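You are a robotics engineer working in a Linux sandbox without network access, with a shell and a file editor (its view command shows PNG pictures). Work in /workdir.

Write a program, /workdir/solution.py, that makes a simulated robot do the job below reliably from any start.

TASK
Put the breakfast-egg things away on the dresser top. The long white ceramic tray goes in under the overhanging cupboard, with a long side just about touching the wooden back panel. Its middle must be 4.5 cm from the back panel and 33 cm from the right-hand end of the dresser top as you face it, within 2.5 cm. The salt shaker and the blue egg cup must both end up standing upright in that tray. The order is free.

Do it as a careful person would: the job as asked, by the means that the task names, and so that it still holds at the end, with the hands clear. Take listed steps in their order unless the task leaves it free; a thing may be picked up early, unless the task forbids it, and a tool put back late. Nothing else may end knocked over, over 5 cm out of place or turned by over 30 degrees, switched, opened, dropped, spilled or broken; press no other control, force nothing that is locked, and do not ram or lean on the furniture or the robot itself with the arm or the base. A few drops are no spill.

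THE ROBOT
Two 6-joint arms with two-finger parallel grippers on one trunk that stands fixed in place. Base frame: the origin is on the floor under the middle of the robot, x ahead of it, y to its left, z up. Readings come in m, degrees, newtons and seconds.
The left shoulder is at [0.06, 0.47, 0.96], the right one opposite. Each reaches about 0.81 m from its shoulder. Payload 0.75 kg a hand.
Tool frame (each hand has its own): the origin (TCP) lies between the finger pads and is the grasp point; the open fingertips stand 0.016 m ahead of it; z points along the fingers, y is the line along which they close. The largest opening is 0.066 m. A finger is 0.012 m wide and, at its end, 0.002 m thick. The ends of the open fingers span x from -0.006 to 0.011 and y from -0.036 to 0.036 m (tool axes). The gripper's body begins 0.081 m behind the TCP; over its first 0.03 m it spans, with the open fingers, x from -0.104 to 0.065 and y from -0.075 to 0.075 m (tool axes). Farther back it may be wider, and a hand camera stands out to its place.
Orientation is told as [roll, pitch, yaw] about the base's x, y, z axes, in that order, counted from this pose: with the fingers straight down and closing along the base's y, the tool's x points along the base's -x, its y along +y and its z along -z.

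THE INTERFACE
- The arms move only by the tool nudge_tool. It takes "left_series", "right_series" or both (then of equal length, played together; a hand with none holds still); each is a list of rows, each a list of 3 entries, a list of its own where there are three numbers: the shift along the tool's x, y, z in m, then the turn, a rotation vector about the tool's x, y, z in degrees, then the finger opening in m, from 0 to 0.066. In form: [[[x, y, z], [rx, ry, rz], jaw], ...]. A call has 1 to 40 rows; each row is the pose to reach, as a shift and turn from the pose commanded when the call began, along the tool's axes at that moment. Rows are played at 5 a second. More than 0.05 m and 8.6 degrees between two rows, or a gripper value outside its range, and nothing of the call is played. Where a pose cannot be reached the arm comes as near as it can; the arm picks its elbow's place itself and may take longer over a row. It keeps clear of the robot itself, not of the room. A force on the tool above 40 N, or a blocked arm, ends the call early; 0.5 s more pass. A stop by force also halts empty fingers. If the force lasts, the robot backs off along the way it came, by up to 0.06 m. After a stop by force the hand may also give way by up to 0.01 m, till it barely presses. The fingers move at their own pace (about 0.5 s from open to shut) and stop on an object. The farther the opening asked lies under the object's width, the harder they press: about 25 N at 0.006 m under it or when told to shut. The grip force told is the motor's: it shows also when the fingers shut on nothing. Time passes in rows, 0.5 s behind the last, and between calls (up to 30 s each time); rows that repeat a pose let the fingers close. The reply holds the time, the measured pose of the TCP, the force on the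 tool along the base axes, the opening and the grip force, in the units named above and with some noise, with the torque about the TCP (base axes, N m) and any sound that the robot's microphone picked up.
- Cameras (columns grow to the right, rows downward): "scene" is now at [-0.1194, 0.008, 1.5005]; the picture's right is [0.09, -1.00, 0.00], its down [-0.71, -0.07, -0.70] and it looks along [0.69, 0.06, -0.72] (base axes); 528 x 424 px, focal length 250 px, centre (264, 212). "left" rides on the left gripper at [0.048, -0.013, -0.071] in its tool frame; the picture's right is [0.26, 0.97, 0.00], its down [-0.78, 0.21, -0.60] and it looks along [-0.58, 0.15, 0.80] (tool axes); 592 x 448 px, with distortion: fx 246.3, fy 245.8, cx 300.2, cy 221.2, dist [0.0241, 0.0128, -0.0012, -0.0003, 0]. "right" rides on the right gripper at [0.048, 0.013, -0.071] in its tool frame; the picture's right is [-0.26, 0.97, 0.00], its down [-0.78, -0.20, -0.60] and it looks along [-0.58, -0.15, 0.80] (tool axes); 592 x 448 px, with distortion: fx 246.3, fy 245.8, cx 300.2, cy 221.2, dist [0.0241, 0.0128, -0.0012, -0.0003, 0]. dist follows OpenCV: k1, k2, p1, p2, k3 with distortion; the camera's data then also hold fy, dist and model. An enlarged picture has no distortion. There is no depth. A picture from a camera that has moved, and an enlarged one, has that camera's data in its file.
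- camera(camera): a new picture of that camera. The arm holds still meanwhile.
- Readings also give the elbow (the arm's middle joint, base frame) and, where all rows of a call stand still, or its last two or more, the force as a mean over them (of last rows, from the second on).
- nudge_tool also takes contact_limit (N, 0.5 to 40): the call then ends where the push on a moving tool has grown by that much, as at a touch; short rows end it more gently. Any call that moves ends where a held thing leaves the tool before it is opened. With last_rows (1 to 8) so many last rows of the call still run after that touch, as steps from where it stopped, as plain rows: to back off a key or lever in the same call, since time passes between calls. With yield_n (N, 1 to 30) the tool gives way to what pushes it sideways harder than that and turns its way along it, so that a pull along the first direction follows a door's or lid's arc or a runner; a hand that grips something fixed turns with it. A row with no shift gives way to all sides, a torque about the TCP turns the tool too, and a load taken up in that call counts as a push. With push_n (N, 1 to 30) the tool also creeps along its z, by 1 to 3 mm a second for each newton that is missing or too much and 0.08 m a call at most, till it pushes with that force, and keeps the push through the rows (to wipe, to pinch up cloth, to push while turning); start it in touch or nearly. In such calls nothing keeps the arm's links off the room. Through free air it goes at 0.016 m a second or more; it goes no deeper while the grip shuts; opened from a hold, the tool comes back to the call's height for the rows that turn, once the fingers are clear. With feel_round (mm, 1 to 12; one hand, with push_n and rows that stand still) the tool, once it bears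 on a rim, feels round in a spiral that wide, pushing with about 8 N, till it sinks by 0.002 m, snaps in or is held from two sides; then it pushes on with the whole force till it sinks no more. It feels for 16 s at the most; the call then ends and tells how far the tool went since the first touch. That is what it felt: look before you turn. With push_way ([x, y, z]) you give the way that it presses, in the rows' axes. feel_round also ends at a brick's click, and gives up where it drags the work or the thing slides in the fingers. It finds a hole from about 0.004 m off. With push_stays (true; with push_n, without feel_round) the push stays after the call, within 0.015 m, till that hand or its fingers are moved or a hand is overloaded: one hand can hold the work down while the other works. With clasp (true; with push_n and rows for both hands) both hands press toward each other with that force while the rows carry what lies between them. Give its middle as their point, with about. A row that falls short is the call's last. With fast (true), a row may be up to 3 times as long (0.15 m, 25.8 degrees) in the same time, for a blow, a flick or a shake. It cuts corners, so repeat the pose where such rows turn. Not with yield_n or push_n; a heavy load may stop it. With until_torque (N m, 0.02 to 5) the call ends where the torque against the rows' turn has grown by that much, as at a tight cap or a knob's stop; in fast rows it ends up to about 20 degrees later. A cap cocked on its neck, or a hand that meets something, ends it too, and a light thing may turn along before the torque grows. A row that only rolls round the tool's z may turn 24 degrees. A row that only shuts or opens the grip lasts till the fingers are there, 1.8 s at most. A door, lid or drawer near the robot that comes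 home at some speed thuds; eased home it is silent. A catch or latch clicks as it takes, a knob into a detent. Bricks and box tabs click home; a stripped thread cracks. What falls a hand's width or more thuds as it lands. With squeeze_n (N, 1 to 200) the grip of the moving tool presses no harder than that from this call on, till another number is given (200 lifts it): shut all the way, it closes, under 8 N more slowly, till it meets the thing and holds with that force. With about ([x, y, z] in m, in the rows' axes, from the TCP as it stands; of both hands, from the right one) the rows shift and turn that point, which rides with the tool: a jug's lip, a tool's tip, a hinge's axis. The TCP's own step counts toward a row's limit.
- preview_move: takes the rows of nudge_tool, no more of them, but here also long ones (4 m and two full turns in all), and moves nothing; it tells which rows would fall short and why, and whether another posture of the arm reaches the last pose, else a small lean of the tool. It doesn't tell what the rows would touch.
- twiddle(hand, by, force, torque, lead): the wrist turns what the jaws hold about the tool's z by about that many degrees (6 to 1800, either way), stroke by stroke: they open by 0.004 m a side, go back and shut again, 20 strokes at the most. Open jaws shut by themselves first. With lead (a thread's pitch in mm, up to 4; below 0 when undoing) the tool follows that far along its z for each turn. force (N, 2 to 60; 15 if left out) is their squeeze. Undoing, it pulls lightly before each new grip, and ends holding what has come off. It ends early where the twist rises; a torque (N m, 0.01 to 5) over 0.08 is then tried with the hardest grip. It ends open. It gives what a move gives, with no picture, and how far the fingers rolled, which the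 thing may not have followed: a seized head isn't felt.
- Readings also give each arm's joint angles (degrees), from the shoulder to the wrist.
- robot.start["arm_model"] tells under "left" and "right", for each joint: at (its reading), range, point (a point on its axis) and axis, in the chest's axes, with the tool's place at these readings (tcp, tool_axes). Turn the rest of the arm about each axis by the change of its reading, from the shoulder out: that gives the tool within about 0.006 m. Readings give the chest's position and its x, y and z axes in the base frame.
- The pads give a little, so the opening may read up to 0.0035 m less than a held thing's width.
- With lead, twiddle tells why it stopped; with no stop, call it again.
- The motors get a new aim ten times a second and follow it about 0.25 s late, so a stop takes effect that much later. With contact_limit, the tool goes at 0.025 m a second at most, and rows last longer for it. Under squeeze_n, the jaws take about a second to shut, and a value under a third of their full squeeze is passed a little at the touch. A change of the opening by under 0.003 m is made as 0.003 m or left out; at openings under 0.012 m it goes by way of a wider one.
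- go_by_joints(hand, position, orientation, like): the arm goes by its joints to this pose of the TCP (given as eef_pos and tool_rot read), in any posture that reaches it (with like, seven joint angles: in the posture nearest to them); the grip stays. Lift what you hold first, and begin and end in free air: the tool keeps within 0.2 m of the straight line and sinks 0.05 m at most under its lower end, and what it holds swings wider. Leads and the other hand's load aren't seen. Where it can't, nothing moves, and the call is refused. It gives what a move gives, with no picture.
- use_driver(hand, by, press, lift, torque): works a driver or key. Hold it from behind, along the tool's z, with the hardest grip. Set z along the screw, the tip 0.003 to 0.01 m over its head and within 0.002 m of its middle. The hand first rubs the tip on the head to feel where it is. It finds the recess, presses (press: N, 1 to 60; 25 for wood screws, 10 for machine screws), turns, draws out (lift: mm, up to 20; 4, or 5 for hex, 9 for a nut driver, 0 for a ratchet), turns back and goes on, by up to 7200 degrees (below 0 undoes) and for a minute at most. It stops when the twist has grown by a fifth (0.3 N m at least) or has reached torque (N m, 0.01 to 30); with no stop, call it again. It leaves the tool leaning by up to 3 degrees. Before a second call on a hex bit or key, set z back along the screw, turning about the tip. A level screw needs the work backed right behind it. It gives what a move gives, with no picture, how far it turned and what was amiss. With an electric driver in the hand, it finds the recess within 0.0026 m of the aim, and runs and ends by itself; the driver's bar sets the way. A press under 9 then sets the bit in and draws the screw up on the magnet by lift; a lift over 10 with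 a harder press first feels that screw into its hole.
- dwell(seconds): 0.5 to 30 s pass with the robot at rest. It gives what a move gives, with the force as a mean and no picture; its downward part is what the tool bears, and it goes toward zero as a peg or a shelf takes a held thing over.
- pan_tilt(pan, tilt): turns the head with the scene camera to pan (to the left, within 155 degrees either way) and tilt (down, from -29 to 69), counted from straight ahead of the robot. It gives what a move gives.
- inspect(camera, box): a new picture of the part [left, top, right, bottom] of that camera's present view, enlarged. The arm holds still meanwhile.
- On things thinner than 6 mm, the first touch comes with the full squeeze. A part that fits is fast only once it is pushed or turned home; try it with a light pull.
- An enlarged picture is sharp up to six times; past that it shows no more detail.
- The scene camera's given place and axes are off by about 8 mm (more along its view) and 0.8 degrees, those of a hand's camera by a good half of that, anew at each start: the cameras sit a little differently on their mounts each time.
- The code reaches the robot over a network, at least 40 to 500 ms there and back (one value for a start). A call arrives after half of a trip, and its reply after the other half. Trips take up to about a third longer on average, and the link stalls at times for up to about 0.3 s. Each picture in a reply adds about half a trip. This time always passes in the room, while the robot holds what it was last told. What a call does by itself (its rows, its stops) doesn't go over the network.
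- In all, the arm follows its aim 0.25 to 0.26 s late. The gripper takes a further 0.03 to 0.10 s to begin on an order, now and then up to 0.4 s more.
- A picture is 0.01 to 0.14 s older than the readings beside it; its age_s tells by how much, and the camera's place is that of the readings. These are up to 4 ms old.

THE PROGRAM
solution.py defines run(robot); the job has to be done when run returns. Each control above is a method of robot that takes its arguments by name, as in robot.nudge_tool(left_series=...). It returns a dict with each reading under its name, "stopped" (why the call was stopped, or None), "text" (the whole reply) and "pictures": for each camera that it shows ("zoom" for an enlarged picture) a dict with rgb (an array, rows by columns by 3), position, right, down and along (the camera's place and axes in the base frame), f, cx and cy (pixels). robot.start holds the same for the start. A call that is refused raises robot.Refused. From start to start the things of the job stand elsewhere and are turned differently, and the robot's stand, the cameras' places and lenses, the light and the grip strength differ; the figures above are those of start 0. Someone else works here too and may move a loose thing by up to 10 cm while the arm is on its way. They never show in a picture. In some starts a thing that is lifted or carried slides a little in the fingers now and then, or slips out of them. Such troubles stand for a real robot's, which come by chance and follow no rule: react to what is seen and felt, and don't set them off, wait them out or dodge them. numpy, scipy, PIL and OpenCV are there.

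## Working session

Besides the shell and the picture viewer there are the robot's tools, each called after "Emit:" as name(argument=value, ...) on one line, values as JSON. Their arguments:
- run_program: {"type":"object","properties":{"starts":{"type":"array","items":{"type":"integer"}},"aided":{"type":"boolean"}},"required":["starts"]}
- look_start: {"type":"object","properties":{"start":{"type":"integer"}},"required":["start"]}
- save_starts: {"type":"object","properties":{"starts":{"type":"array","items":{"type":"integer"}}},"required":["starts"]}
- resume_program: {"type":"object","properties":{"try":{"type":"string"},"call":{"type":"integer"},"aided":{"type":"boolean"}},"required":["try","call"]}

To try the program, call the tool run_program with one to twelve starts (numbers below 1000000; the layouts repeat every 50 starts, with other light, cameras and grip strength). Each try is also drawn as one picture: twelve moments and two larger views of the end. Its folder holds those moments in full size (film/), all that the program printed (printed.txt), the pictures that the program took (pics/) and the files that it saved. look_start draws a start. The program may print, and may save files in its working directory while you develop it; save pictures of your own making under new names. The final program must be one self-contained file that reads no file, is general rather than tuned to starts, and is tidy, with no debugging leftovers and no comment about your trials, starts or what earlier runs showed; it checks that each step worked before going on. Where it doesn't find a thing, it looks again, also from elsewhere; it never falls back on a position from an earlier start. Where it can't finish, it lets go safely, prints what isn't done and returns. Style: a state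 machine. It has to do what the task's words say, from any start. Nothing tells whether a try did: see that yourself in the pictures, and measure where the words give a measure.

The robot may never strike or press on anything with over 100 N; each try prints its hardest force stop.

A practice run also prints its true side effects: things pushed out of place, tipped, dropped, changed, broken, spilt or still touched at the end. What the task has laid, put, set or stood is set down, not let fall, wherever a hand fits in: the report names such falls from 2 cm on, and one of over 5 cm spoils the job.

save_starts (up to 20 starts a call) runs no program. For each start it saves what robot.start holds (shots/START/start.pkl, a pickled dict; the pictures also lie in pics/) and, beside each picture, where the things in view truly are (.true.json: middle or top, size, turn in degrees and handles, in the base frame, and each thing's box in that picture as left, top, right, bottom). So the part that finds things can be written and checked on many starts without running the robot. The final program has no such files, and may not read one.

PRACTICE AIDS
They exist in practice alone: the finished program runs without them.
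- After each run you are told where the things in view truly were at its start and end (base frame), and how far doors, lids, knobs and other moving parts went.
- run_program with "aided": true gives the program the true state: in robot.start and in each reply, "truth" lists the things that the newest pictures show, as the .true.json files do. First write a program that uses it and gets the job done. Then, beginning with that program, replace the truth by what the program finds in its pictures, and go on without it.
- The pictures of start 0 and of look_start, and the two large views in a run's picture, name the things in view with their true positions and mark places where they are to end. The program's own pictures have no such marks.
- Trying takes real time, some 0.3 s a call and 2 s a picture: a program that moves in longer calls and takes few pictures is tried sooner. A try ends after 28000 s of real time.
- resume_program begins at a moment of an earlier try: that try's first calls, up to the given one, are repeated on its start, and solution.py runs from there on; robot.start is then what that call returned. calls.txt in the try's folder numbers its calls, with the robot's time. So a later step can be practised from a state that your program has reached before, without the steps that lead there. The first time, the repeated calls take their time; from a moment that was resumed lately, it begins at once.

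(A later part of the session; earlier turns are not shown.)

```bash
cd /workdir && ls && wc -l dev/p*.py dev/tail.py && cat build.sh && python res.py 013
```

```text
__pycache__
build.sh
dev
geo0.py
m.png
m0.png
m1.png
m2.png
mont.py
old3
pics
res.py
runs
shots
solution.py
start0
t.py
truthlist.py
   49 dev/p0_head.py
  222 dev/p1_arm.py
  200 dev/p2_vision.py
   91 dev/p3_shapes.py
  413 dev/p4_plan.py
  195 dev/p5_eyes.py
  343 dev/p6_job.py
   12 dev/patch1.py
   84 dev/tail.py
 1609 total
#!/bin/bash
cd /workdir/dev; cat p0_head.py p1_arm.py p2_vision.py p3_shapes.py p4_plan.py p5_eyes.py p6_job.py > ../solution.py
[ "$1" = dev ] && cat tail.py $2 >> ../solution.py
python -m py_compile ../solution.py && wc -l ../solution.py
start4 egg/r58 sal/r50 tra/l40 | q t0.73 s0.41 c0.55 h0.41 cal0.49 chi6 F28 | tray(-45.3,330.1,0.5) sal(-1,-55) egg(3,26) 168.1
start7 sal/l58 egg/r34 REJECTED SETBACK egg/r34 tra/l40 | q t0.65 s0.42 c0.21 h0.34 cal0.45 chi17 F28 | tray(-45.7,328.3,0.8) sal(-3,25) egg(0,-54) 187.8
start8 egg/l42 sal/l42 REROUTE sal/l42 tra/l40 | q t0.67 s0.43 c0.54 h0.39 cal0.57 chi8 F29 | tray(-46.5,327.3,0.5) sal(-3,26) egg(4,-56) 146.6
start15 tra/l45 sal/l42 egg/r42 SETBACK egg/r27 tra/l40 | q t0.63 s0.42 c0.32 h0.28 cal0.58 chi3 F28 | tray(-46.1,330.1,0.6) sal(1,26) egg(5,-55) 263.7
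start18 egg/l42 sal/l58 tra/l40 | q t0.70 s0.43 c0.64 h0.38 cal0.51 chi2 F26 | tray(-46.3,328.2,0.7) sal(-0,-56) egg(5,28) 165.3
start19 sal/l42 egg/r27 REJECTED SETBACK tra/l52 egg/r42 tra/l40 | q t0.56 s0.43 c0.26 h0.41 cal0.58 chi6 F28 | tray(-45.6,332.3,-0.3) sal(2,24) egg(7,-49) 237.8
```

```bash
cd /workdir && cat dev/p0_head.py dev/p1_arm.py
```

```text
"""Stand the salt shaker and the egg cup in the tray and put the tray against the back panel.

Lengths are in metres and, unless a name says otherwise, in the robot's base frame.
"""
import itertools
from dataclasses import dataclass, replace
from enum import Enum, auto

import cv2
import numpy as np
from scipy import ndimage
from scipy.linalg import block_diag
from scipy.spatial.transform import Rotation

UP = np.array([0.0, 0.0, 1.0])


class Setback(Exception):
    """A step did not work out; the state machine recovers and looks at the scene again."""


def unit(vector):
    return vector / np.linalg.norm(vector, axis=-1, keepdims=True)


def rot_z(angle):
    c, s = np.cos(angle), np.sin(angle)
    o, i = np.zeros_like(c), np.ones_like(c)
    return np.stack([c, -s, o, s, c, o, o, o, i], -1).reshape(np.shape(c) + (3, 3))


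def rot_y(angle):
    c, s = np.cos(angle), np.sin(angle)
    o, i = np.zeros_like(c), np.ones_like(c)
    return np.stack([c, o, s, o, i, o, -s, o, c], -1).reshape(np.shape(c) + (3, 3))


def rot_of(vector):
    return Rotation.from_rotvec(vector).as_matrix()


def vector_of(rotation):
    return Rotation.from_matrix(rotation).as_rotvec()


def heading(azimuth):
    return np.array([np.cos(azimuth), np.sin(azimuth), 0.0])


# ---------------------------------------------------------------------------------------------
# Arms
# ---------------------------------------------------------------------------------------------

SHOULDER = {"left": np.array([0.06, 0.47, 0.96]), "right": np.array([0.06, -0.47, 0.96])}
UPPER_ARM, FOREARM, HAND_LENGTH = 0.3059, 0.3, 0.1997
FINGERS_DOWN = np.diag([-1.0, 1.0, -1.0])
OPEN = 0.066
ROW_TIME = 0.2
# How far off the six joints' zeros, the shoulder's place and the fingers' place in the hand may be
ARM_ERRORS = np.r_[np.radians([1.7, 0.5, 0.5, 3.0, 2.0, 2.5]), 0.01, 0.01, 0.003, 0.003, 0.003, 0.003]


@dataclass
class Pose:
    """A place and its axes (the columns of rot)."""

    pos: np.ndarray
    rot: np.ndarray

    def apply(self, points):
        return points @ self.rot.T + self.pos

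    def local(self, points):
        return (points - self.pos) @ self.rot

    def then(self, other):
        return Pose(self.apply(other.pos), self.rot @ other.rot)

    def inverse(self):
        return Pose(-self.rot.T @ self.pos, self.rot.T)

    def shifted(self, shift):
        return Pose(self.pos + shift, self.rot)

    def toward(self, other, share):
        """The pose that share of the way to another; for several shares, a stack of poses."""
        shift, turn = other.pos - self.pos, vector_of(self.rot.T @ other.rot)
        return Pose(self.pos + np.multiply.outer(share, shift), self.rot @ rot_of(np.multiply.outer(share, turn)))

    def step_to(self, other):
        """The shift and the rotation vector that lead to another pose, as six numbers."""
        return np.concatenate([other.pos - self.pos, vector_of(other.rot @ self.rot.T)])

    def distance(self, other):
        """The length and the angle of the way to another pose."""
        return np.linalg.norm(self.step_to(other).reshape(2, 3), axis=1)


ORIGIN = Pose(np.zeros(3), np.eye(3))


def tool_axes(azimuth, pitch):
    """Fingers pointing along azimuth, pitch below the level, closing along a level line."""
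    return rot_z(azimuth) @ rot_y(pitch + np.pi / 2)


def joints_of(side, pose):
    """Waist, upper arm's lean, elbow's bend, forearm roll, wrist pitch and wrist roll.

    The pose may hold a stack of places and axes.
    """
    x, y, z = (pose.pos - HAND_LENGTH * pose.rot[..., 2] - SHOULDER[side]).T
    cosine = (x**2 + y**2 + z**2 - UPPER_ARM**2 - FOREARM**2) / (2 * UPPER_ARM * FOREARM)
    waist, bend = np.arctan2(y, x), np.arccos(np.clip(cosine, -1, 1))
    lean = np.arctan2(np.hypot(x, y), z) - np.arctan2(FOREARM * np.sin(bend), UPPER_ARM + FOREARM * np.cos(bend))
    rest = (rot_y(-lean - bend) @ rot_z(-waist) @ pose.rot).T
    return np.array([waist, lean, bend, np.arctan2(rest[2, 1], rest[2, 0]),
                     np.arccos(np.clip(rest[2, 2], -1, 1)), np.arctan2(rest[1, 2], -rest[0, 2])])


def tool_of(side, joints):
    waist, lean, bend, roll, pitch, twist = joints
    upper, fore = rot_z(waist) @ rot_y(lean), rot_z(waist) @ rot_y(lean + bend)
    rot = fore @ rot_z(roll) @ rot_y(pitch) @ rot_z(twist)
    return Pose(SHOULDER[side] + UPPER_ARM * upper[:, 2] + FOREARM * fore[:, 2] + HAND_LENGTH * rot[:, 2], rot)


def friction_lag(joints):
    """Reading less command of each joint while it rises (first row) and falls (second row)."""
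    shoulder = 1.7 + 1.6 * np.sin(joints[1])
    return np.radians([[-0.2, 0.05, -0.12, -0.28, -0.37, -0.28], [0.2, shoulder, 1.2, 0.28, 0.45, 0.28]])


class Link:
    """Calls the robot and keeps its newest readings."""

    def __init__(self, robot):
        self.robot = robot
        self.readings = dict(robot.start)

    def call(self, control, **arguments):
        try:
            reply = getattr(self.robot, control)(**arguments)
        except self.robot.Refused as refusal:
            raise Setback(f"{control} was refused: {refusal}") from refusal
        self.readings.update(reply)
        return reply


class Arm:
    """One arm. Its commands lead each joint by its friction lag, so the tool keeps to the path.

    Poses are given as the head camera sees the scene. The arm's own readings differ from that by
    its errors (see ARM_ERRORS), which a Kalman filter learns from what the hand's camera sees.
    """

    def __init__(self, link, side):
        self.link, self.side = link, side
        self.rest = Pose(np.array([0.26, SHOULDER[side][1] + 0.05, 1.08]), tool_axes(0.0, np.radians(80)))
        self.jaw = OPEN
        self.aim = self.errors = self.doubt = None
        self.lag_bias = np.zeros((2, 6))
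        self.failed_poses = []  # where taking a thing did not work
        self.forget_errors()

    def reading(self, name):
        return self.link.readings[f"{self.side}_{name}"]

    def gap(self):
        return self.reading("finger_gap")

    def pose(self):
        return self._tool_at(self._joints(), self.errors)

    def joints_for(self, tool):
        """What the joints read with the tool at a pose, or at each of a stack."""
        bare = tool.shifted(-self.errors[6:9] - tool.rot @ self.errors[9:])
        return (joints_of(self.side, bare).T - self.errors[:6]).T

    def forget_errors(self):
        self.errors, self.doubt = np.zeros(12), np.diag(ARM_ERRORS**2)

    def doubt_at(self, tool):
        """The covariance of the step from a pose of the tool to where it would truly be."""
        effects = self._effects(tool)
        return effects @ self.doubt @ effects.T

    def learn(self, step, information):
        """Take in that the tool seems to be this step away from where it was thought to be."""
        effects = self._effects(self.pose())
        self.doubt = np.linalg.inv(np.linalg.inv(self.doubt) + effects.T @ information @ effects)
        self.errors = self.errors + self.doubt @ effects.T @ information @ step
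        self.doubt[6:9, 6:9] += 0.001**2 * np.eye(3)  # the head places each thing a little differently

    def take_over(self):
        """Command the present pose, so that the commanded pose is known from here on."""
        self.aim = tool_of(self.side, self._joints())
        self.link.call("go_by_joints", hand=self.side, position=list(self.reading("eef_pos")),
                       orientation=list(self.reading("tool_rot")), like=list(self.reading("joint angles")))

    def grip(self, jaw):
        self.jaw = jaw
        self._play([self.aim] * 3)

    def move(self, *waypoints, speed, within=None, touching=False):
        """Go through the poses in straight lines and, if asked, trim the last one to a distance."""
        self._follow(waypoints, speed, touching)
        for _ in range(2 if within else 0):
            if self.pose().distance(waypoints[-1])[0] > within:
                self._follow(waypoints[-1:], 0.03, touching)

    def _joints(self):
        turn = Rotation.from_euler("xyz", self.reading("tool_rot"), degrees=True).as_matrix()
        return joints_of(self.side, Pose(np.array(self.reading("eef_pos"), float), turn @ FINGERS_DOWN))

    def _tool_at(self, joints, errors):
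        tool = tool_of(self.side, joints + errors[:6])
        return tool.shifted(errors[6:9] + tool.rot @ errors[9:])

    def _effects(self, tool):
        """The tool's step for a unit of each error."""
        joints, small = self.joints_for(tool), 1e-5
        tools = [self._tool_at(joints, self.errors + change) for change in small * np.eye(13, 12, -1)]
        return np.transpose([tools[0].step_to(changed) for changed in tools[1:]]) / small

    def _follow(self, waypoints, speed, touching):
        path = [self.pose()]
        for goal in waypoints:
            begin = path[-1]
            length, angle = begin.distance(goal)
            seconds = 1.4 * max(length / speed, angle / (4.0 * speed))
            count = int(np.ceil(seconds / ROW_TIME)) + 1
            shares = (1 - np.cos(np.pi * np.arange(1, count + 1) / count)) / 2
            path += [begin.toward(goal, share) for share in shares]
        wanted = np.unwrap([self.joints_for(pose) for pose in path], axis=0)
        reached, command = wanted[0].copy(), joints_of(self.side, self.aim)
        way, run, aims = np.zeros(6, int), np.zeros(6), []
        for joints in wanted[1:]:
            step = joints - reached
            moves = np.abs(step) > np.radians(0.04)
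            new_way = np.where(moves, step < 0, way).astype(int)
            run = np.where(new_way == way, run, 0) + np.abs(step) * moves
            way = new_way
            lag = (friction_lag(joints) + self.lag_bias)[way, np.arange(6)]
            command = np.where(moves, joints - lag, command)
            reached = np.where(moves, joints, reached)
            aims.append(tool_of(self.side, command))
        self._play(aims + aims[-1:])
        miss = (self._joints() - wanted[-1] + np.pi) % (2 * np.pi) - np.pi
        if not touching and np.abs(miss).max() < np.radians(1.5):
            learnt = self.lag_bias[way, np.arange(6)] + 0.6 * miss * (run > 0)
            self.lag_bias[way, np.arange(6)] = np.clip(learnt, -np.radians(0.7), np.radians(0.7))

    def _play(self, aims):
        steps, last = [], self.aim
        for aim in aims:
            length, angle = last.distance(aim)
            parts = int(max(length / 0.045, angle / np.radians(8))) + 1
            steps += [last.toward(aim, (k + 1) / parts) for k in range(parts)]
            last = aim
        for first in range(0, len(steps), 40):
            batch = steps[first:first + 40]
            rows = [[self.aim.local(aim.pos).tolist(),
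                     np.degrees(vector_of(self.aim.rot.T @ aim.rot)).tolist(), self.jaw] for aim in batch]
            reply = self.link.call("nudge_tool", **{f"{self.side}_series": rows})
            if reply["stopped"]:
                self.take_over()
                raise Setback(f"the {self.side} arm was {reply['stopped']}")
            self.aim = batch[-1]
```

```bash
cd /workdir && cat dev/p6_job.py
```

```text
# ---------------------------------------------------------------------------------------------
# The job, as a state machine
# ---------------------------------------------------------------------------------------------

FREE_SPEED, CARRY_SPEED, SLOW_SPEED = 0.2, 0.08, 0.05
HEAD_AIMS = ((4, 38), (-10, 42), (16, 36))  # pan and tilt; each fresh start brings the next
LOOKOUTS = ((0.33, 0), (0.2, 35))  # a searching hand's distance from the middle, and its turn inward
MOST_SETBACKS, MOST_PLANS = 12, 24


class State(Enum):
    START = auto()
    SURVEY = auto()
    SEARCH = auto()
    CHOOSE = auto()
    APPROACH = auto()
    CONFIRM = auto()
    GRIP = auto()
    CARRY = auto()
    REROUTE = auto()
    SET_DOWN = auto()
    SLIDE = auto()
    RELEASE = auto()
    RECOVER = auto()
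    REPORT = auto()
    END = auto()


def stops_along(move, route, step):
    """The thing's poses along a route, at most a step apart, without the first."""
    tools, stops = [pose.then(move.grip) for pose in route], []
    for begin, end in zip(tools, tools[1:]):
        count = 1 + int(begin.distance(end)[0] / step)
        stops += [begin.toward(end, (k + 1) / count).then(move.grip.inverse()) for k in range(count)]
    return stops


class Job:
    """Each state is the method of its name; it returns the next state or raises a Setback."""

    def __init__(self, robot):
        self.link = Link(robot)
        self.arms = [Arm(self.link, side) for side in SHOULDER]
        self.eyes = Eyes(self.link, self.arms)
        self.head_aims = itertools.cycle(HEAD_AIMS)
        self.scene = self.move = None
        self.held = None  # the held item's pose in the tool's frame, as the hand's camera sees it
        self.setbacks = []  # the states in which they came
        self.plans = self.slides_home = self.missed_slots = 0

    def run(self):
        state = State.START
        while state is not State.END:
            try:
                state = getattr(self, state.name.lower())()
            except Setback as setback:
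                print(f"{state.name}: {setback}")
                self.setbacks.append(state)
                state = State.RECOVER if len(self.setbacks) < MOST_SETBACKS + 4 else State.REPORT

    def start(self):
        for arm in self.arms:
            arm.forget_errors()
            arm.take_over()
            arm.move(arm.rest, speed=FREE_SPEED)
            self.eyes.calibrate(arm)
        self.eyes.turn_head(*next(self.head_aims))
        self.scene = self.eyes.find_dresser()
        return State.SURVEY

    def survey(self):
        self.look_for([TRAY, *ITEMS])
        return State.SEARCH if self.missing() else State.CHOOSE

    def search(self):
        """Look over the top with the hands' cameras for what the head did not find."""
        for arm, side in zip(self.arms, (1, -1)):
            for y, turn in LOOKOUTS:
                if self.missing():
                    axes = tool_axes(*np.radians([-side * turn, 70]))
                    arm.move(Pose(np.array([0.42, side * y, 1.1]), axes), speed=FREE_SPEED)
                    self.eyes.search_by_hand(self.scene, arm, self.missing())
            arm.move(arm.rest, speed=FREE_SPEED)
        if self.missing():
            raise Setback(f"the {self.missing()[0].name} was not found")
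        return State.CHOOSE

    def choose(self):
        self.plans += 1
        if not self.undone(0.007 if self.slides_home < 2 else 0.015) or self.plans > MOST_PLANS:
            return State.REPORT
        self.move = plan_next(self.scene, self.arms)
        if not self.move:
            raise Setback("no safe move was found")
        return State.APPROACH

    def approach(self):
        move, arm = self.move, self.move.arm
        gate, over, tool = way_in(move.tools()[0])
        arm.jaw = move.thing.take_opening
        arm.move(gate, over, speed=FREE_SPEED)
        self.sight_target()
        if moved := self.eyes.moved_things(self.scene, self.loose_things()):
            raise Setback(f"the {moved[0].name} is no longer where it was")
        if arm.pose().distance(over)[0] > 0.03:
            return State.CONFIRM
        self.line_up(over, 0.008)
        for pose, tolerance in ((tool.shifted(-0.055 * tool.rot[:, 2]), 0.005), (tool, 0.003)):
            arm.move(pose, speed=SLOW_SPEED, within=tolerance)
            self.sight_target()
            self.line_up(pose, tolerance)
        return State.GRIP

    def confirm(self):
        """The hand saw the thing well away from its place: let the head tell whether it was moved."""
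        self.withdraw(self.move.arm)
        if self.eyes.moved_things(self.scene, [self.move.thing]):
            raise Setback(f"the {self.move.thing.name} is no longer where it was")
        self.move = None
        return State.SURVEY

    def grip(self):
        move, arm = self.move, self.move.arm
        arm.grip(move.thing.gaps[1])
        arm.grip(0.0)
        self.check_hold()
        if move.thing is TRAY:
            return State.SLIDE
        planned = move.grip.inverse()
        held = self.eyes.in_hand(arm, self.eyes.hand_view(arm), move.thing, planned)
        if planned.distance(held)[1] > np.radians(20):
            raise Setback(f"the {move.thing.name} does not sit well in the fingers")
        move.grip = move.grip.shifted(move.grip.rot @ (planned.apply(move.grip.pos) - held.apply(move.grip.pos)))
        self.held, self.missed_slots = held, 0
        return State.CARRY

    def carry(self):
        move, arm, item = self.move, self.move.arm, self.move.thing
        end, slot_seen = move.route[-1], True
        for stop in stops_along(move, move.route[:-1], 0.08):
            arm.move(stop.then(move.grip), speed=CARRY_SPEED)
            self.check_hold()
            view = self.eyes.hand_view(arm)
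            if self.has_slipped(view):
                print(f"The {item.name} has slid in the fingers.")
                return State.REROUTE
            if moved := self.eyes.moved_things(self.scene, [other for other in self.loose_things() if other is not item]):
                print(f"The {moved[0].name} is no longer where it was.")
                self.look_for(moved)
                return State.REROUTE
            if self.scene.over_tray(end.pos) and np.linalg.norm(end.pos - stop.pos) < 0.11:
                self.hide_items(view)
                if judge(view, TRAY.shape, self.scene.poses[TRAY]).shown > 0.22:
                    slot_seen = self.eyes.align(arm, view, TRAY, self.scene.poses[TRAY])
        if not slot_seen:
            return self.miss_slot("The hand does not see the tray where it was.")
        arm.move(move.route[-2].then(move.grip), speed=SLOW_SPEED, within=0.003)
        return State.SET_DOWN

    def reroute(self):
        """Find the held item a new way: into the tray if all is well, else to a bare place."""
        move, item = self.move, self.move.thing
        self.plans += 1
        if self.plans > MOST_PLANS:
            raise Setback("too many changes of plan")
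        here = move.arm.pose().pos
        choices = [free_places(self.scene, item, self.scene.poses[item].pos, 10)]
        if not self.missing():
            firm = np.linalg.norm(move.grip.pos - item.grip_point) < 0.016
            slots = [slot for slot in free_slots(self.scene, item) if firm or np.linalg.norm(slot.pos - here) < 0.12]
            choices = [slots * (self.missed_slots < 2), free_places(self.scene, item, here, 3), *choices]
        for places in [*choices, move.route[-1:]]:
            if rest := plan_rest_of_move(self.scene, move, places):
                self.move = rest
                return State.CARRY
        raise Setback(f"no place for the {item.name} was found")

    def set_down(self):
        move, arm, end = self.move, self.move.arm, self.move.route[-1]
        self.lower_to(end)
        self.check_hold()
        self.has_slipped(self.eyes.hand_view(arm))
        reached = end.inverse().then(self.held_pose())
        if self.held_pose().pos[2] > end.pos[2] + 0.009 or tilt_of(reached) > np.radians(9):
            arm.move(lifted(move.thing, end).then(move.grip), speed=SLOW_SPEED)
            return self.miss_slot(f"The {move.thing.name} did not come to rest as it should.")
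        self.scene, self.held = self.scene.with_moved(move.thing, end), None
        return State.RELEASE

    def slide(self):
        """Slide the tray by its wall. Its free end trails, so at the panel that end is made to lead."""
        move, goal = self.move, self.scene.goal()
        home = move.route[-1].distance(goal)[0] < 0.001
        for stop in stops_along(move, move.route[:-1] if home else move.route, 0.1):
            self.slide_to(stop, touching=False)
        self.slides_home += home
        for _ in range(3 if home else 0):
            lead = Pose(np.array([0.001, 0, 0]), rot_z(np.radians(1.0) * np.sign(move.grip.pos[1])))
            self.slide_to(goal.then(lead), touching=True)
            if self.scene.tray_miss() < 0.004:
                break
        return State.RELEASE

    def release(self):
        arm, thing = self.move.arm, self.move.thing
        arm.grip(thing.leave_opening)
        if arm.gap() < thing.gaps[1]:
            raise Setback("the fingers did not open")
        self.withdraw(arm)
        self.move = None
        return State.SURVEY

    def recover(self):
        """Put down what is held, let go and get clear."""
        failed, move = self.setbacks[-1], self.move
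        if self.held and self.is_holding():
            if failed in (State.CARRY, State.SET_DOWN) and len(self.setbacks) < MOST_SETBACKS:
                return State.REROUTE
            pose = self.held_pose()
            height = self.scene.support(pose.pos) + move.thing.radius * np.sin(tilt_of(pose))
            self.lower_to(Pose(np.r_[pose.pos[:2], min(height, pose.pos[2])], pose.rot))
        if move:
            move.arm.grip(max(move.arm.jaw, move.thing.leave_opening))
        self.move = self.held = None
        for arm in self.arms:
            self.withdraw(arm)
        if failed in (State.APPROACH, State.CONFIRM, State.GRIP):
            move.arm.failed_poses.append(move.tools()[0])
            move.arm.forget_errors()
        if len(self.setbacks) >= MOST_SETBACKS:
            return State.REPORT
        return State.SURVEY if self.scene and len(self.setbacks) % 3 else State.START

    def report(self):
        undone = self.undone(0.02) if self.scene else ["nothing has been put away"]
        for line in undone:
            print(f"Not done: {line}.")
        if not undone:
            print("The tray is in its place, with the salt shaker and the egg cup standing in it.")
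        return State.END

    # What the states share

    def missing(self):
        return [thing for thing in (TRAY, *ITEMS) if thing not in self.scene.poses]

    def loose_things(self):
        return [thing for thing in self.scene.poses if thing not in self.scene.contents()]

    def undone(self, tolerance):
        if self.missing():
            return [f"the {thing.name} was not found" for thing in self.missing()]
        lines = [f"the {item.name} does not stand in the tray" for item in self.scene.waiting()]
        return lines + ["the tray is not in its place"] * bool(self.scene.tray_miss() > tolerance)

    def look_for(self, things):
        for thing in things:
            if pose := self.eyes.locate(self.scene, thing):
                self.scene = self.scene.with_moved(thing, pose)
            else:
                self.scene.poses.pop(thing, None)

    def sight_target(self):
        arm, thing = self.move.arm, self.move.thing
        view = self.eyes.hand_view(arm)
        if thing is TRAY:
            self.hide_items(view)
        if not self.eyes.align(arm, view, thing, self.scene.poses[thing]):
            raise Setback(f"the hand does not see the {thing.name} where it was")

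    def line_up(self, tool, tolerance):
        """Correct the tool and look again till it is at this pose."""
        for _ in range(2):
            if (self.move.arm.pose().distance(tool) > [tolerance, 8 * tolerance]).any():
                self.move.arm.move(tool, speed=SLOW_SPEED, within=tolerance)
                self.sight_target()

    def hide_items(self, view):
        """Hide the items in the tray and the one in the hand, which cover some of the tray's outline."""
        poses = {item: self.scene.poses[item] for item in self.scene.contents()}
        if self.held:
            poses[self.move.thing] = self.move.arm.pose().then(self.held)
        for item, pose in poses.items():
            centres, radii = spheres_of(item)
            view.hide_spheres(pose.apply(centres), radii + 0.004)

    def is_holding(self):
        least, most = self.move.thing.gaps
        return self.move.arm.jaw == 0 and least < self.move.arm.gap() < most

    def check_hold(self):
        if not self.is_holding():
            raise Setback(f"the {self.move.thing.name} is not in the fingers")

    def held_pose(self):
        return self.move.arm.pose().then(self.move.grip.inverse())

    def has_slipped(self, view):
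        """Look at the held item, and take note where it has moved in the fingers."""
        move = self.move
        held = self.eyes.in_hand(move.arm, view, move.thing, self.held)
        shift = np.linalg.norm(held.apply(move.thing.grip_point) - self.held.apply(move.thing.grip_point))
        if shift < 0.004 and self.held.distance(held)[1] < np.radians(7):
            return False
        move.grip, self.held = move.grip.then(self.held).then(held.inverse()), held
        return True

    def miss_slot(self, reason):
        print(reason)
        self.missed_slots += 1
        self.look_for([TRAY])
        return State.REROUTE

    def lower_to(self, pose):
        self.move.arm.move(pose.then(self.move.grip).shifted(-0.003 * UP), speed=0.04, touching=True)

    def slide_to(self, stop, touching):
        """Slide the tray, then see how it really sits in the fingers."""
        move = self.move
        move.arm.move(stop.then(move.grip), speed=SLOW_SPEED, touching=touching)
        believed = levelled(self.held_pose(), TOP)
        self.scene = self.scene.with_moved(TRAY, believed)
        self.check_hold()
        sighting = self.eyes.close_look(TRAY, believed, 0.008)
        if not is_seen(sighting, TRAY.likely, 0.25):
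            raise Setback("the tray is not where the hand should have brought it")
        seen = levelled(sighting.pose, TOP)
        self.scene = self.scene.with_moved(TRAY, seen)
        move.grip = seen.inverse().then(believed).then(move.grip)

    @staticmethod
    def withdraw(arm):
        if arm.pose().distance(arm.rest)[0] > 0.05:
            gate, over, _ = way_in(arm.pose())
            arm.move(over, speed=CARRY_SPEED)
            arm.jaw = OPEN
            arm.move(gate, arm.rest, speed=FREE_SPEED)


def run(robot):
    Job(robot).run()
```

```bash
cd /workdir && cat dev/p4_plan.py
```

```text
# ---------------------------------------------------------------------------------------------
# The scene, and the planning of moves in it
# ---------------------------------------------------------------------------------------------

GOAL = np.array([-0.045, 0.33, 0.0])  # the tray's middle in the dresser's frame
SLOTS = (0.026, -0.056)  # where along the tray an item is stood
TOP_DEPTH = 0.435
CARRY_HEIGHT = TRAY_HEIGHT + 0.011
SAFE_HEIGHT = TOP + 0.125  # fingers up here pass over everything that is to be put away
HOPELESS = 20.0  # the cost put on a move for which no way is found
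FAR = 2.0
FURNITURE = {"back panel": ([0, 0, 0], [FAR, FAR, FAR]),
             "side panel": ([-0.178, 0.024, 0], [0, 0.042, FAR]),
             "cupboard": ([-0.24, 0.015, 0.35], [0, FAR, FAR])}


@dataclass(frozen=True, eq=False)
class Thing:
    """Its frame has the origin under its middle and z up when it stands."""

    name: str
    shape: object
    likely: float  # qualities of a sighting that may be the thing, and that surely is
    sure: float
    radius: float
    height: float
    grip_height: float
    gaps: tuple  # the least and the most that the fingers read when they hold it
    take_opening: float
    leave_opening: float

    @property
    def grip_point(self):
        return self.grip_height * UP


TRAY = Thing("tray", tray_shape, 0.45, 0.6, 0.109, TRAY_HEIGHT, 0.03, (0.002, 0.012), 0.026, 0.02)
SHAKER = Thing("salt shaker", shaker_shape, 0.29, 0.42, 0.021, 0.088, 0.05, (0.029, 0.044), OPEN, 0.06)
CUP = Thing("egg cup", cup_shape, 0.35, 0.47, 0.023, 0.052, 0.039, (0.032, 0.048), OPEN, 0.06)
ITEMS = (SHAKER, CUP)


def tilt_of(pose):
    return np.arccos(np.clip(pose.rot[2, 2], -1, 1))


def is_upright(pose):
    return tilt_of(pose) < np.radians(12)


def yaw_of(pose):
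    return np.arctan2(pose.rot[1, 0], pose.rot[0, 0])


def levelled(pose, height):
    return Pose(np.r_[pose.pos[:2], height], rot_z(yaw_of(pose)))


def outside(excess):
    """The distance from a body, given by how much a point exceeds it in each direction."""
    return np.linalg.norm(np.maximum(excess, 0), axis=-1) + np.minimum(excess.max(axis=-1), 0)


def distance_from(thing, points):
    """Of points in the thing's frame; of the tray only the walls count."""
    if thing is TRAY:
        sideways = np.abs(outside(np.abs(points[..., :2]) - TRAY_HALF + TRAY_WALL / 2)) - TRAY_WALL / 2
    else:
        sideways = np.linalg.norm(points[..., :2], axis=-1) - thing.radius
    return outside(np.stack([sideways, np.abs(points[..., 2] - thing.height / 2) - thing.height / 2], -1))


def spheres_of(thing):
    """Centres and radii of spheres that fill out a thing."""
    if thing is TRAY:
        ring = tray_ring(0.004, TRAY_HEIGHT / 2)[0]
        centres = resampled(np.vstack([ring, ring[:1]]), 0.015)[0]
        return centres, np.full(len(centres), 0.004)
    heights = np.linspace(thing.radius - 0.005, thing.height - thing.radius + 0.005, 4)
    return np.outer(heights, UP), np.full(4, thing.radius)


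def hand_spheres(gap):
    """Centres (tool frame) and radii of spheres that cover the gripper."""
    finger = np.array([[0.003 + across * (0.003 + 0.36 * back), 0.002 + outer * min(0.5 * back, 0.026), 0.014 - back]
                       for back in np.linspace(0, 0.07, 8) for across in (-1, 0, 1) for outer in (0, 1)])
    rail = [[x, y, -0.089, 0.015] for x in (-0.007, 0.018) for y in np.linspace(-0.062, 0.062, 6)]
    rest = [[0.051, -0.013, -0.081, 0.016], [0.051, 0.013, -0.081, 0.016], [-0.015, 0, -0.118, 0.03],
            [-0.06, 0, -0.12, 0.028], [-0.092, 0, -0.12, 0.03], [0, 0, -0.16, 0.038], [0, 0, -0.2, 0.038]]
    fingers, body = np.vstack(both_fingers(finger, gap)), np.array(rail + rest)
    return np.vstack([fingers, body[:, :3]]), np.r_[np.full(len(fingers), 0.002), body[:, 3]]


def arm_spheres(arm, tools, gap):
    """The spheres of the hand and the forearm for a stack of tool poses, and the joint angles."""
    joints = arm.joints_for(tools)
    centres, radii = hand_spheres(gap)
    forearm = (rot_z(joints[0]) @ rot_y(joints[1] + joints[2]))[:, None, :, 2]
    wrist = (tools.pos - HAND_LENGTH * tools.rot[..., 2])[:, None]
    centres = [centres @ tools.rot.transpose(0, 2, 1) + tools.pos[:, None],
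               wrist - forearm * np.linspace(0.03, FOREARM, 8)[:, None]]
    return np.hstack(centres), np.r_[radii, np.full(8, 0.036)], joints


def crowding(clearance, least, weight):
    """The cost of passing something so closely."""
    return np.inf if clearance < least else weight * max(0.0, 1 - clearance / 0.025) ** 2


@dataclass
class Scene:
    dresser: Pose
    caddies: np.ndarray  # the front right corner of their row, in the dresser's frame
    poses: dict

    def goal(self):
        return Pose(self.dresser.apply(GOAL), self.dresser.rot)

    def tray_miss(self):
        """How far an end of the tray is in front of its place, or half its shift to the side."""
        ends = self.goal().local(self.poses[TRAY].apply(TRAY_HALF[1] * np.array([[0, 1, 0], [0, -1, 0]])))
        return max(-ends[:, 0].min(), abs(ends[:, 1].mean()) / 2)

    def over_tray(self, places):
        if TRAY not in self.poses:
            return np.zeros(places.shape[:-1], bool)
        return (np.abs(self.poses[TRAY].local(places)[..., :2]) < TRAY_HALF - 0.012).all(axis=-1)

    def contents(self):
        return [item for item in ITEMS if item in self.poses and self.poses[item].pos[2] < TOP + TRAY_HEIGHT + 0.005
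                and self.over_tray(self.poses[item].apply(item.grip_point))]

    def support(self, places):
        """The height of what an item would rest on."""
        return TOP + TRAY_FLOOR * self.over_tray(places)

    def waiting(self):
        return [item for item in ITEMS if not (is_upright(self.poses[item]) and item in self.contents())]

    def with_moved(self, thing, pose):
        """The scene after a move; the tray takes along what is in it."""
        poses = {**self.poses, thing: pose}
        for item in self.contents() if thing is TRAY else []:
            poses[item] = pose.then(self.poses[TRAY].inverse()).then(self.poses[item])
        return replace(self, poses=poses)

    def on_top(self, places, margin):
        x, y, _ = self.dresser.local(places).T
        return (x > margin - TOP_DEPTH) & (x < -0.02) & (y > margin)

    def crowding(self, centres, radii, ignored):
        cost = 0.0
        boxes = {**FURNITURE, "caddies": ([*self.caddies, 0], [0, FAR, 0.16])}
        local = self.dresser.local(centres)
        for name, (low, high) in boxes.items():
            if name not in ignored:
                cost += crowding((outside(np.maximum(low - local, local - high)) - radii).min(), 0.003, 2)
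        for thing, pose in self.poses.items():
            if thing not in ignored:
                clearance = (distance_from(thing, pose.local(centres)) - radii).min()
                cost += crowding(clearance, 0.0, 0.7) if thing is TRAY else crowding(clearance, 0.004, 3)
        return cost


def sampled(waypoints):
    """A stack of poses along the straight lines between the waypoints."""
    legs = []
    for begin, end in zip(waypoints, waypoints[1:]):
        length, angle = begin.distance(end)
        legs.append(begin.toward(end, np.linspace(0, 1, 2 + int(max(min(length / 0.015, 14), angle / 0.15)))))
    return Pose(np.vstack([leg.pos for leg in legs]), np.vstack([leg.rot for leg in legs]))


def posture_cost(joints):
    """Near full stretch the joints' friction reads as a force; a straight wrist swings round."""
    _, lean, bend, roll, pitch, twist = degrees = np.degrees(joints)
    if (bend.min() < 24 or bend.max() > 150 or lean.max() > 78 or not 8 < pitch.min() <= pitch.max() < 122
            or np.abs([roll, twist]).max() > 168 or np.abs(np.diff(degrees)).max() > 40):
        return np.inf
    return 2 * max(0.0, (48 - bend.min()) / 18) ** 2 + max(0.0, (24 - pitch.min()) / 12) ** 2


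def way_cost(scene, arm, waypoints, gap, ignored):
    tools = sampled(waypoints)
    centres, radii, joints = arm_spheres(arm, tools, gap)
    cost = posture_cost(joints) + crowding((centres[..., 2] - radii).min() - TOP, 0.002, 0.3)
    return cost + scene.crowding(centres, radii, ignored) if np.isfinite(cost) else cost


def way_in(tool):
    """From in front of the cupboard to a place over the things, then along the fingers."""
    over = tool.shifted(tool.rot[:, 2] * max(SAFE_HEIGHT - tool.pos[2], 0.0) / min(tool.rot[2, 2], -0.4))
    gate = Pose(np.array([min(over.pos[0], 0.42), over.pos[1], SAFE_HEIGHT + 0.025]), tool.rot)
    return [gate, over, tool]


def access_cost(scene, arm, thing, tool, opening):
    """The cost of coming to a thing with open fingers, or of leaving it."""
    if arm.joints_for(tool)[2] < np.radians(24):
        return np.inf
    failures = sum((tool.distance(failed) < [0.02, 0.17]).all() for failed in arm.failed_poses)
    return 3 * failures + way_cost(scene, arm, [arm.rest, *way_in(tool)], opening, [] if thing is TRAY else [thing])


@dataclass
class Move:
    thing: Thing
    arm: Arm
    grip: Pose  # the tool in the thing's frame
    route: list  # the thing's poses, from where it is taken to where it is left
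    cost: float = 0.0

    def tools(self):
        return [pose.then(self.grip) for pose in self.route]

    def route_cost(self, scene):
        tools = self.tools()
        ignored = [TRAY, *scene.contents(), "back panel"] if self.thing is TRAY else [self.thing]
        cost = way_cost(scene, self.arm, tools, self.thing.gaps[1], ignored)
        if not np.isfinite(cost):
            return cost
        centres, radii = spheres_of(self.thing)
        stack = sampled(tools)
        load = self.grip.local(centres) @ stack.rot.transpose(0, 2, 1) + stack.pos[:, None]
        if self.thing is TRAY and not scene.on_top(load.mean(axis=1), 0.02).all():
            return np.inf
        lengths, angles = np.transpose([a.distance(b) for a, b in zip(tools, tools[1:])])
        return cost + scene.crowding(load, radii, ignored) + 2 * lengths.sum() + 0.2 * angles.sum()


def grips_for(scene, thing):
    """Tool poses in the thing's frame, each with a cost for a slant that is less handy."""
    if thing is TRAY:
        x, y = TRAY_HALF - TRAY_WALL / 2
        spots = [([0, side * y], 0.0) for side in (1, -1)]
        spots += [([side * x, along], np.pi / 2) for side in (1, -1) for along in (-0.06, 0, 0.06)]
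        return [(Pose([*spot, thing.grip_height] - 0.008 * heading(wall + way), tool_axes(wall + way, np.radians(pitch))),
                 0.3 * ((pitch - 45) / 20) ** 2)
                for spot, wall in spots for way in (0, np.pi) for pitch in (40, 45, 52, 65, 80)]
    if is_upright(scene.poses[thing]):
        return [(Pose(thing.grip_point, tool_axes(0.0, np.radians(pitch))), 0.3 * ((pitch - 52) / 20) ** 2)
                for pitch in (27, 34, 42, 50, 58, 70)]
    above_axis = thing.grip_point - [0.004, 0, 0]
    return [(Pose(above_axis, tool_axes(0.0, np.radians(pitch)) @ rot_z(flip)), 0.1 * flip)
            for pitch in (-50, -35, -20, 0, 25, 35, 45, 55) for flip in (0.0, np.pi)]


def stances(thing, arm, pose):
    """A standing item is round, so it can be faced from any side: its poses for this arm."""
    if thing is TRAY or not is_upright(pose):
        return [(pose, 0.0)]
    x, y, _ = pose.pos - SHOULDER[arm.side]
    return [(Pose(pose.pos, rot_z(np.arctan2(y, x) + turn)), 0.3 * turn**2) for turn in np.radians(range(-60, 61, 15))]


def lifted(item, pose):
    """High enough to pass over the tray's wall and, if the item lies, to be turned up."""
    if tilt_of(pose) < np.radians(45):
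        return levelled(pose, TOP + CARRY_HEIGHT)
    return pose.shifted(UP * max(0.0, TOP + 0.062 - pose.apply(item.grip_point)[2]))


def routes(scene, thing, start, end):
    """The straight route and some detours."""
    if thing is TRAY:
        at_panel = scene.dresser.local(end.pos)[0] > GOAL[0] - 0.01
        head, tail = [start], [end.shifted(-0.03 * scene.dresser.rot[:, 0]), end] if at_panel else [end]
    elif np.linalg.norm((end.pos - start.pos)[:2]) < 0.012 and start.distance(end)[1] < np.radians(45):
        return [[start, end.shifted(UP * max(start.pos[2] - end.pos[2], 0.006)), end]]
    else:
        lean = 0.01 * unit((end.pos - start.pos) * [1, 1, 0] + 1e-6)
        head, tail = [start, lifted(thing, start).shifted(lean)], [lifted(thing, end), end]
        if is_upright(end) and not is_upright(head[1]):
            head.append(Pose(np.r_[start.apply(thing.grip_point)[:2], TOP + CARRY_HEIGHT], end.rot))
    middle = head[-1].toward(tail[0], 0.5)
    half = middle.pos - head[-1].pos
    aside = np.cross(UP, half) / (np.linalg.norm(half) + 1e-6)
    detours = [half * [1, -1, 0], half * [-1, 1, 0], *np.outer([-0.04, 0.04, -0.08, 0.08, -0.13, 0.13], aside)]
    return [head + tail] + [head + [middle.shifted(detour)] + tail for detour in detours]


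def cheapest(scene, thing, options):
    """Of (cost, arm, grip, start, end) options, the move that is cheapest with its route."""
    best = None
    for cost, arm, grip, start, end in sorted(options, key=lambda option: option[0])[:16]:
        if not np.isfinite(cost) or best and cost + 0.3 >= best.cost:
            break
        for route in routes(scene, thing, start, end):
            move = Move(thing, arm, grip, route)
            move.cost = cost + move.route_cost(scene)
            if move.cost < (best.cost if best else np.inf):
                best = move
            if move.cost < cost + 1.2:
                break
    return best


def endings(scene, arm, thing, grip, places):
    """The poses in which a thing can be left at these places, each with its cost."""
    return [(cost + access_cost(scene.with_moved(thing, end), arm, thing, end.then(grip), thing.leave_opening), end)
            for place in places for end, cost in stances(thing, arm, place)]


def plan_move(scene, arms, thing, places):
    """The best way to take a thing to one of these places, or None."""
    options = []
    for arm, (grip, grip_cost) in itertools.product(arms, grips_for(scene, thing)):
        starts = [(cost + access_cost(scene, arm, thing, start.then(grip), thing.take_opening), start)
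                  for start, cost in stances(thing, arm, scene.poses[thing])]
        starts = sorted((pair for pair in starts if np.isfinite(pair[0])), key=lambda pair: pair[0])[:2]
        ends = sorted(endings(scene, arm, thing, grip, places), key=lambda pair: pair[0])[:3] if starts else []
        options += [(grip_cost + first + last, arm, grip, start, end) for first, start in starts for last, end in ends]
    return cheapest(scene, thing, options)


def plan_rest_of_move(scene, move, places):
    """The best way on to one of these places for a thing that is already held, or None."""
    start = move.arm.pose().then(move.grip.inverse())
    return cheapest(scene, move.thing, [(cost + 0.3 * start.distance(end)[1], move.arm, move.grip, start, end)
                                        for cost, end in endings(scene, move.arm, move.thing, move.grip, places)])


def free_slots(scene, item):
    tray = scene.poses[TRAY]
    slots = [Pose(tray.apply(np.array([0, along, TRAY_FLOOR])), tray.rot) for along in SLOTS]
    return [slot for slot in slots if all(other is item or np.linalg.norm(slot.pos - scene.poses[other].pos) > 0.06
                                          for other in scene.contents())]


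def top_grid(scene, step):
    x, y = np.mgrid[0.01 - TOP_DEPTH:-0.015:step, 0.015:0.75:step].reshape(2, -1)
    return scene.dresser.apply(np.column_stack([x, y, 0 * x]))


def is_free(scene, item, pose):
    centres, radii = spheres_of(item)
    centres = pose.apply(centres)
    return (scene.on_top(centres, 0.025).all() and not scene.over_tray(centres).any()
            and scene.crowding(centres, radii + 0.005, [item]) < 0.8)


def free_places(scene, item, near, count, step=0.03):
    """Bare places on the top for an item to stand on, nearest first."""
    places = np.vstack([np.r_[near[:2], TOP], top_grid(scene, step)])
    poses = (Pose(place, np.eye(3)) for place in places[np.argsort(np.linalg.norm(places - near, axis=1))])
    return list(itertools.islice((pose for pose in poses if is_free(scene, item, pose)), count))


def handier_poses(scene, thing):
    """Where a thing could be put first, so that the job gets easier."""
    if thing is TRAY:
        places = top_grid(scene, 0.035)
        places = places[scene.on_top(places, 0.06) & (scene.dresser.local(places)[:, 1] > 0.12)]
        effort = np.linalg.norm(places - scene.poses[TRAY].pos, axis=1)
        for place in [scene.poses[item].pos for item in scene.waiting()]:
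            shoulder = min(SHOULDER.values(), key=lambda shoulder: np.linalg.norm(shoulder - place))
            effort += 5 * np.maximum(np.linalg.norm(places - shoulder, axis=1) - 0.62, 0)
        centres, radii = spheres_of(TRAY)
        poses = (Pose(place, scene.dresser.rot) for place in places[np.argsort(effort)])
        free = (pose for pose in poses if scene.crowding(pose.apply(centres), radii, [TRAY, *scene.contents()]) < 0.05
                and len(replace(scene, poses={**scene.poses, TRAY: pose}).contents()) <= len(scene.contents()))
        return list(itertools.islice(free, 14))
    if thing not in scene.waiting():
        return free_slots(scene, thing)
    here = scene.poses[thing]
    poses = free_places(scene, thing, np.array([min(here.pos[0], 0.42), here.pos[1], TOP]), 6, 0.06)
    if not is_upright(here):
        turns = [rot_z(azimuth) @ rot_y(np.pi / 2) for azimuth in np.radians([180, 135, 225, 90, 270, 45, -45])]
        lying = [Pose(pose.pos + thing.radius * UP - rot @ thing.grip_point, rot) for pose in poses for rot in turns]
        poses += [pose for pose in lying if is_free(scene, thing, pose)]
    return poses


def plan_directly(scene, arms):
    """The next move of the job itself, or None, and the cost of the loading or the last slide."""
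    if not scene.waiting():
        move = plan_move(scene, arms, TRAY, [scene.goal()])
        return move, move.cost if move else HOPELESS
    best, best_cost = None, HOPELESS * len(scene.waiting())
    for item in scene.waiting():
        for slot in free_slots(scene, item):
            move = plan_move(scene, arms, item, [slot])
            if move and move.cost < best_cost:
                after = scene.with_moved(item, move.route[-1])
                cost = move.cost + (min(plan_directly(after, arms)[1], 8.0) if after.waiting() else 0.0)
                if cost < best_cost:
                    best, best_cost = move, cost
    return best, best_cost


def plan_preparing(scene, arms, thing, cost_to_beat):
    """A move of this thing that makes the job easier, or None."""
    best = None
    for tried, pose in enumerate(handier_poses(scene, thing)):
        if best and tried >= 3:
            break
        move = plan_move(scene, arms, thing, [pose])
        cost = plan_directly(scene.with_moved(thing, pose), arms)[1] + 0.4 * move.cost + 0.5 if move else np.inf
        if cost < cost_to_beat:
            best, cost_to_beat = move, cost
    return best


def plan_next(scene, arms):
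    """Load the tray where the arms reach well, then slide it to the back panel."""
    move, cost = plan_directly(scene, arms)
    if not move or scene.waiting() and cost > 2.6 * len(scene.waiting()):
        move = plan_preparing(scene, arms, TRAY, cost) or move
    for item in sorted(ITEMS, key=scene.contents().__contains__):
        move = move or plan_preparing(scene, arms, item, cost)
    return move
```

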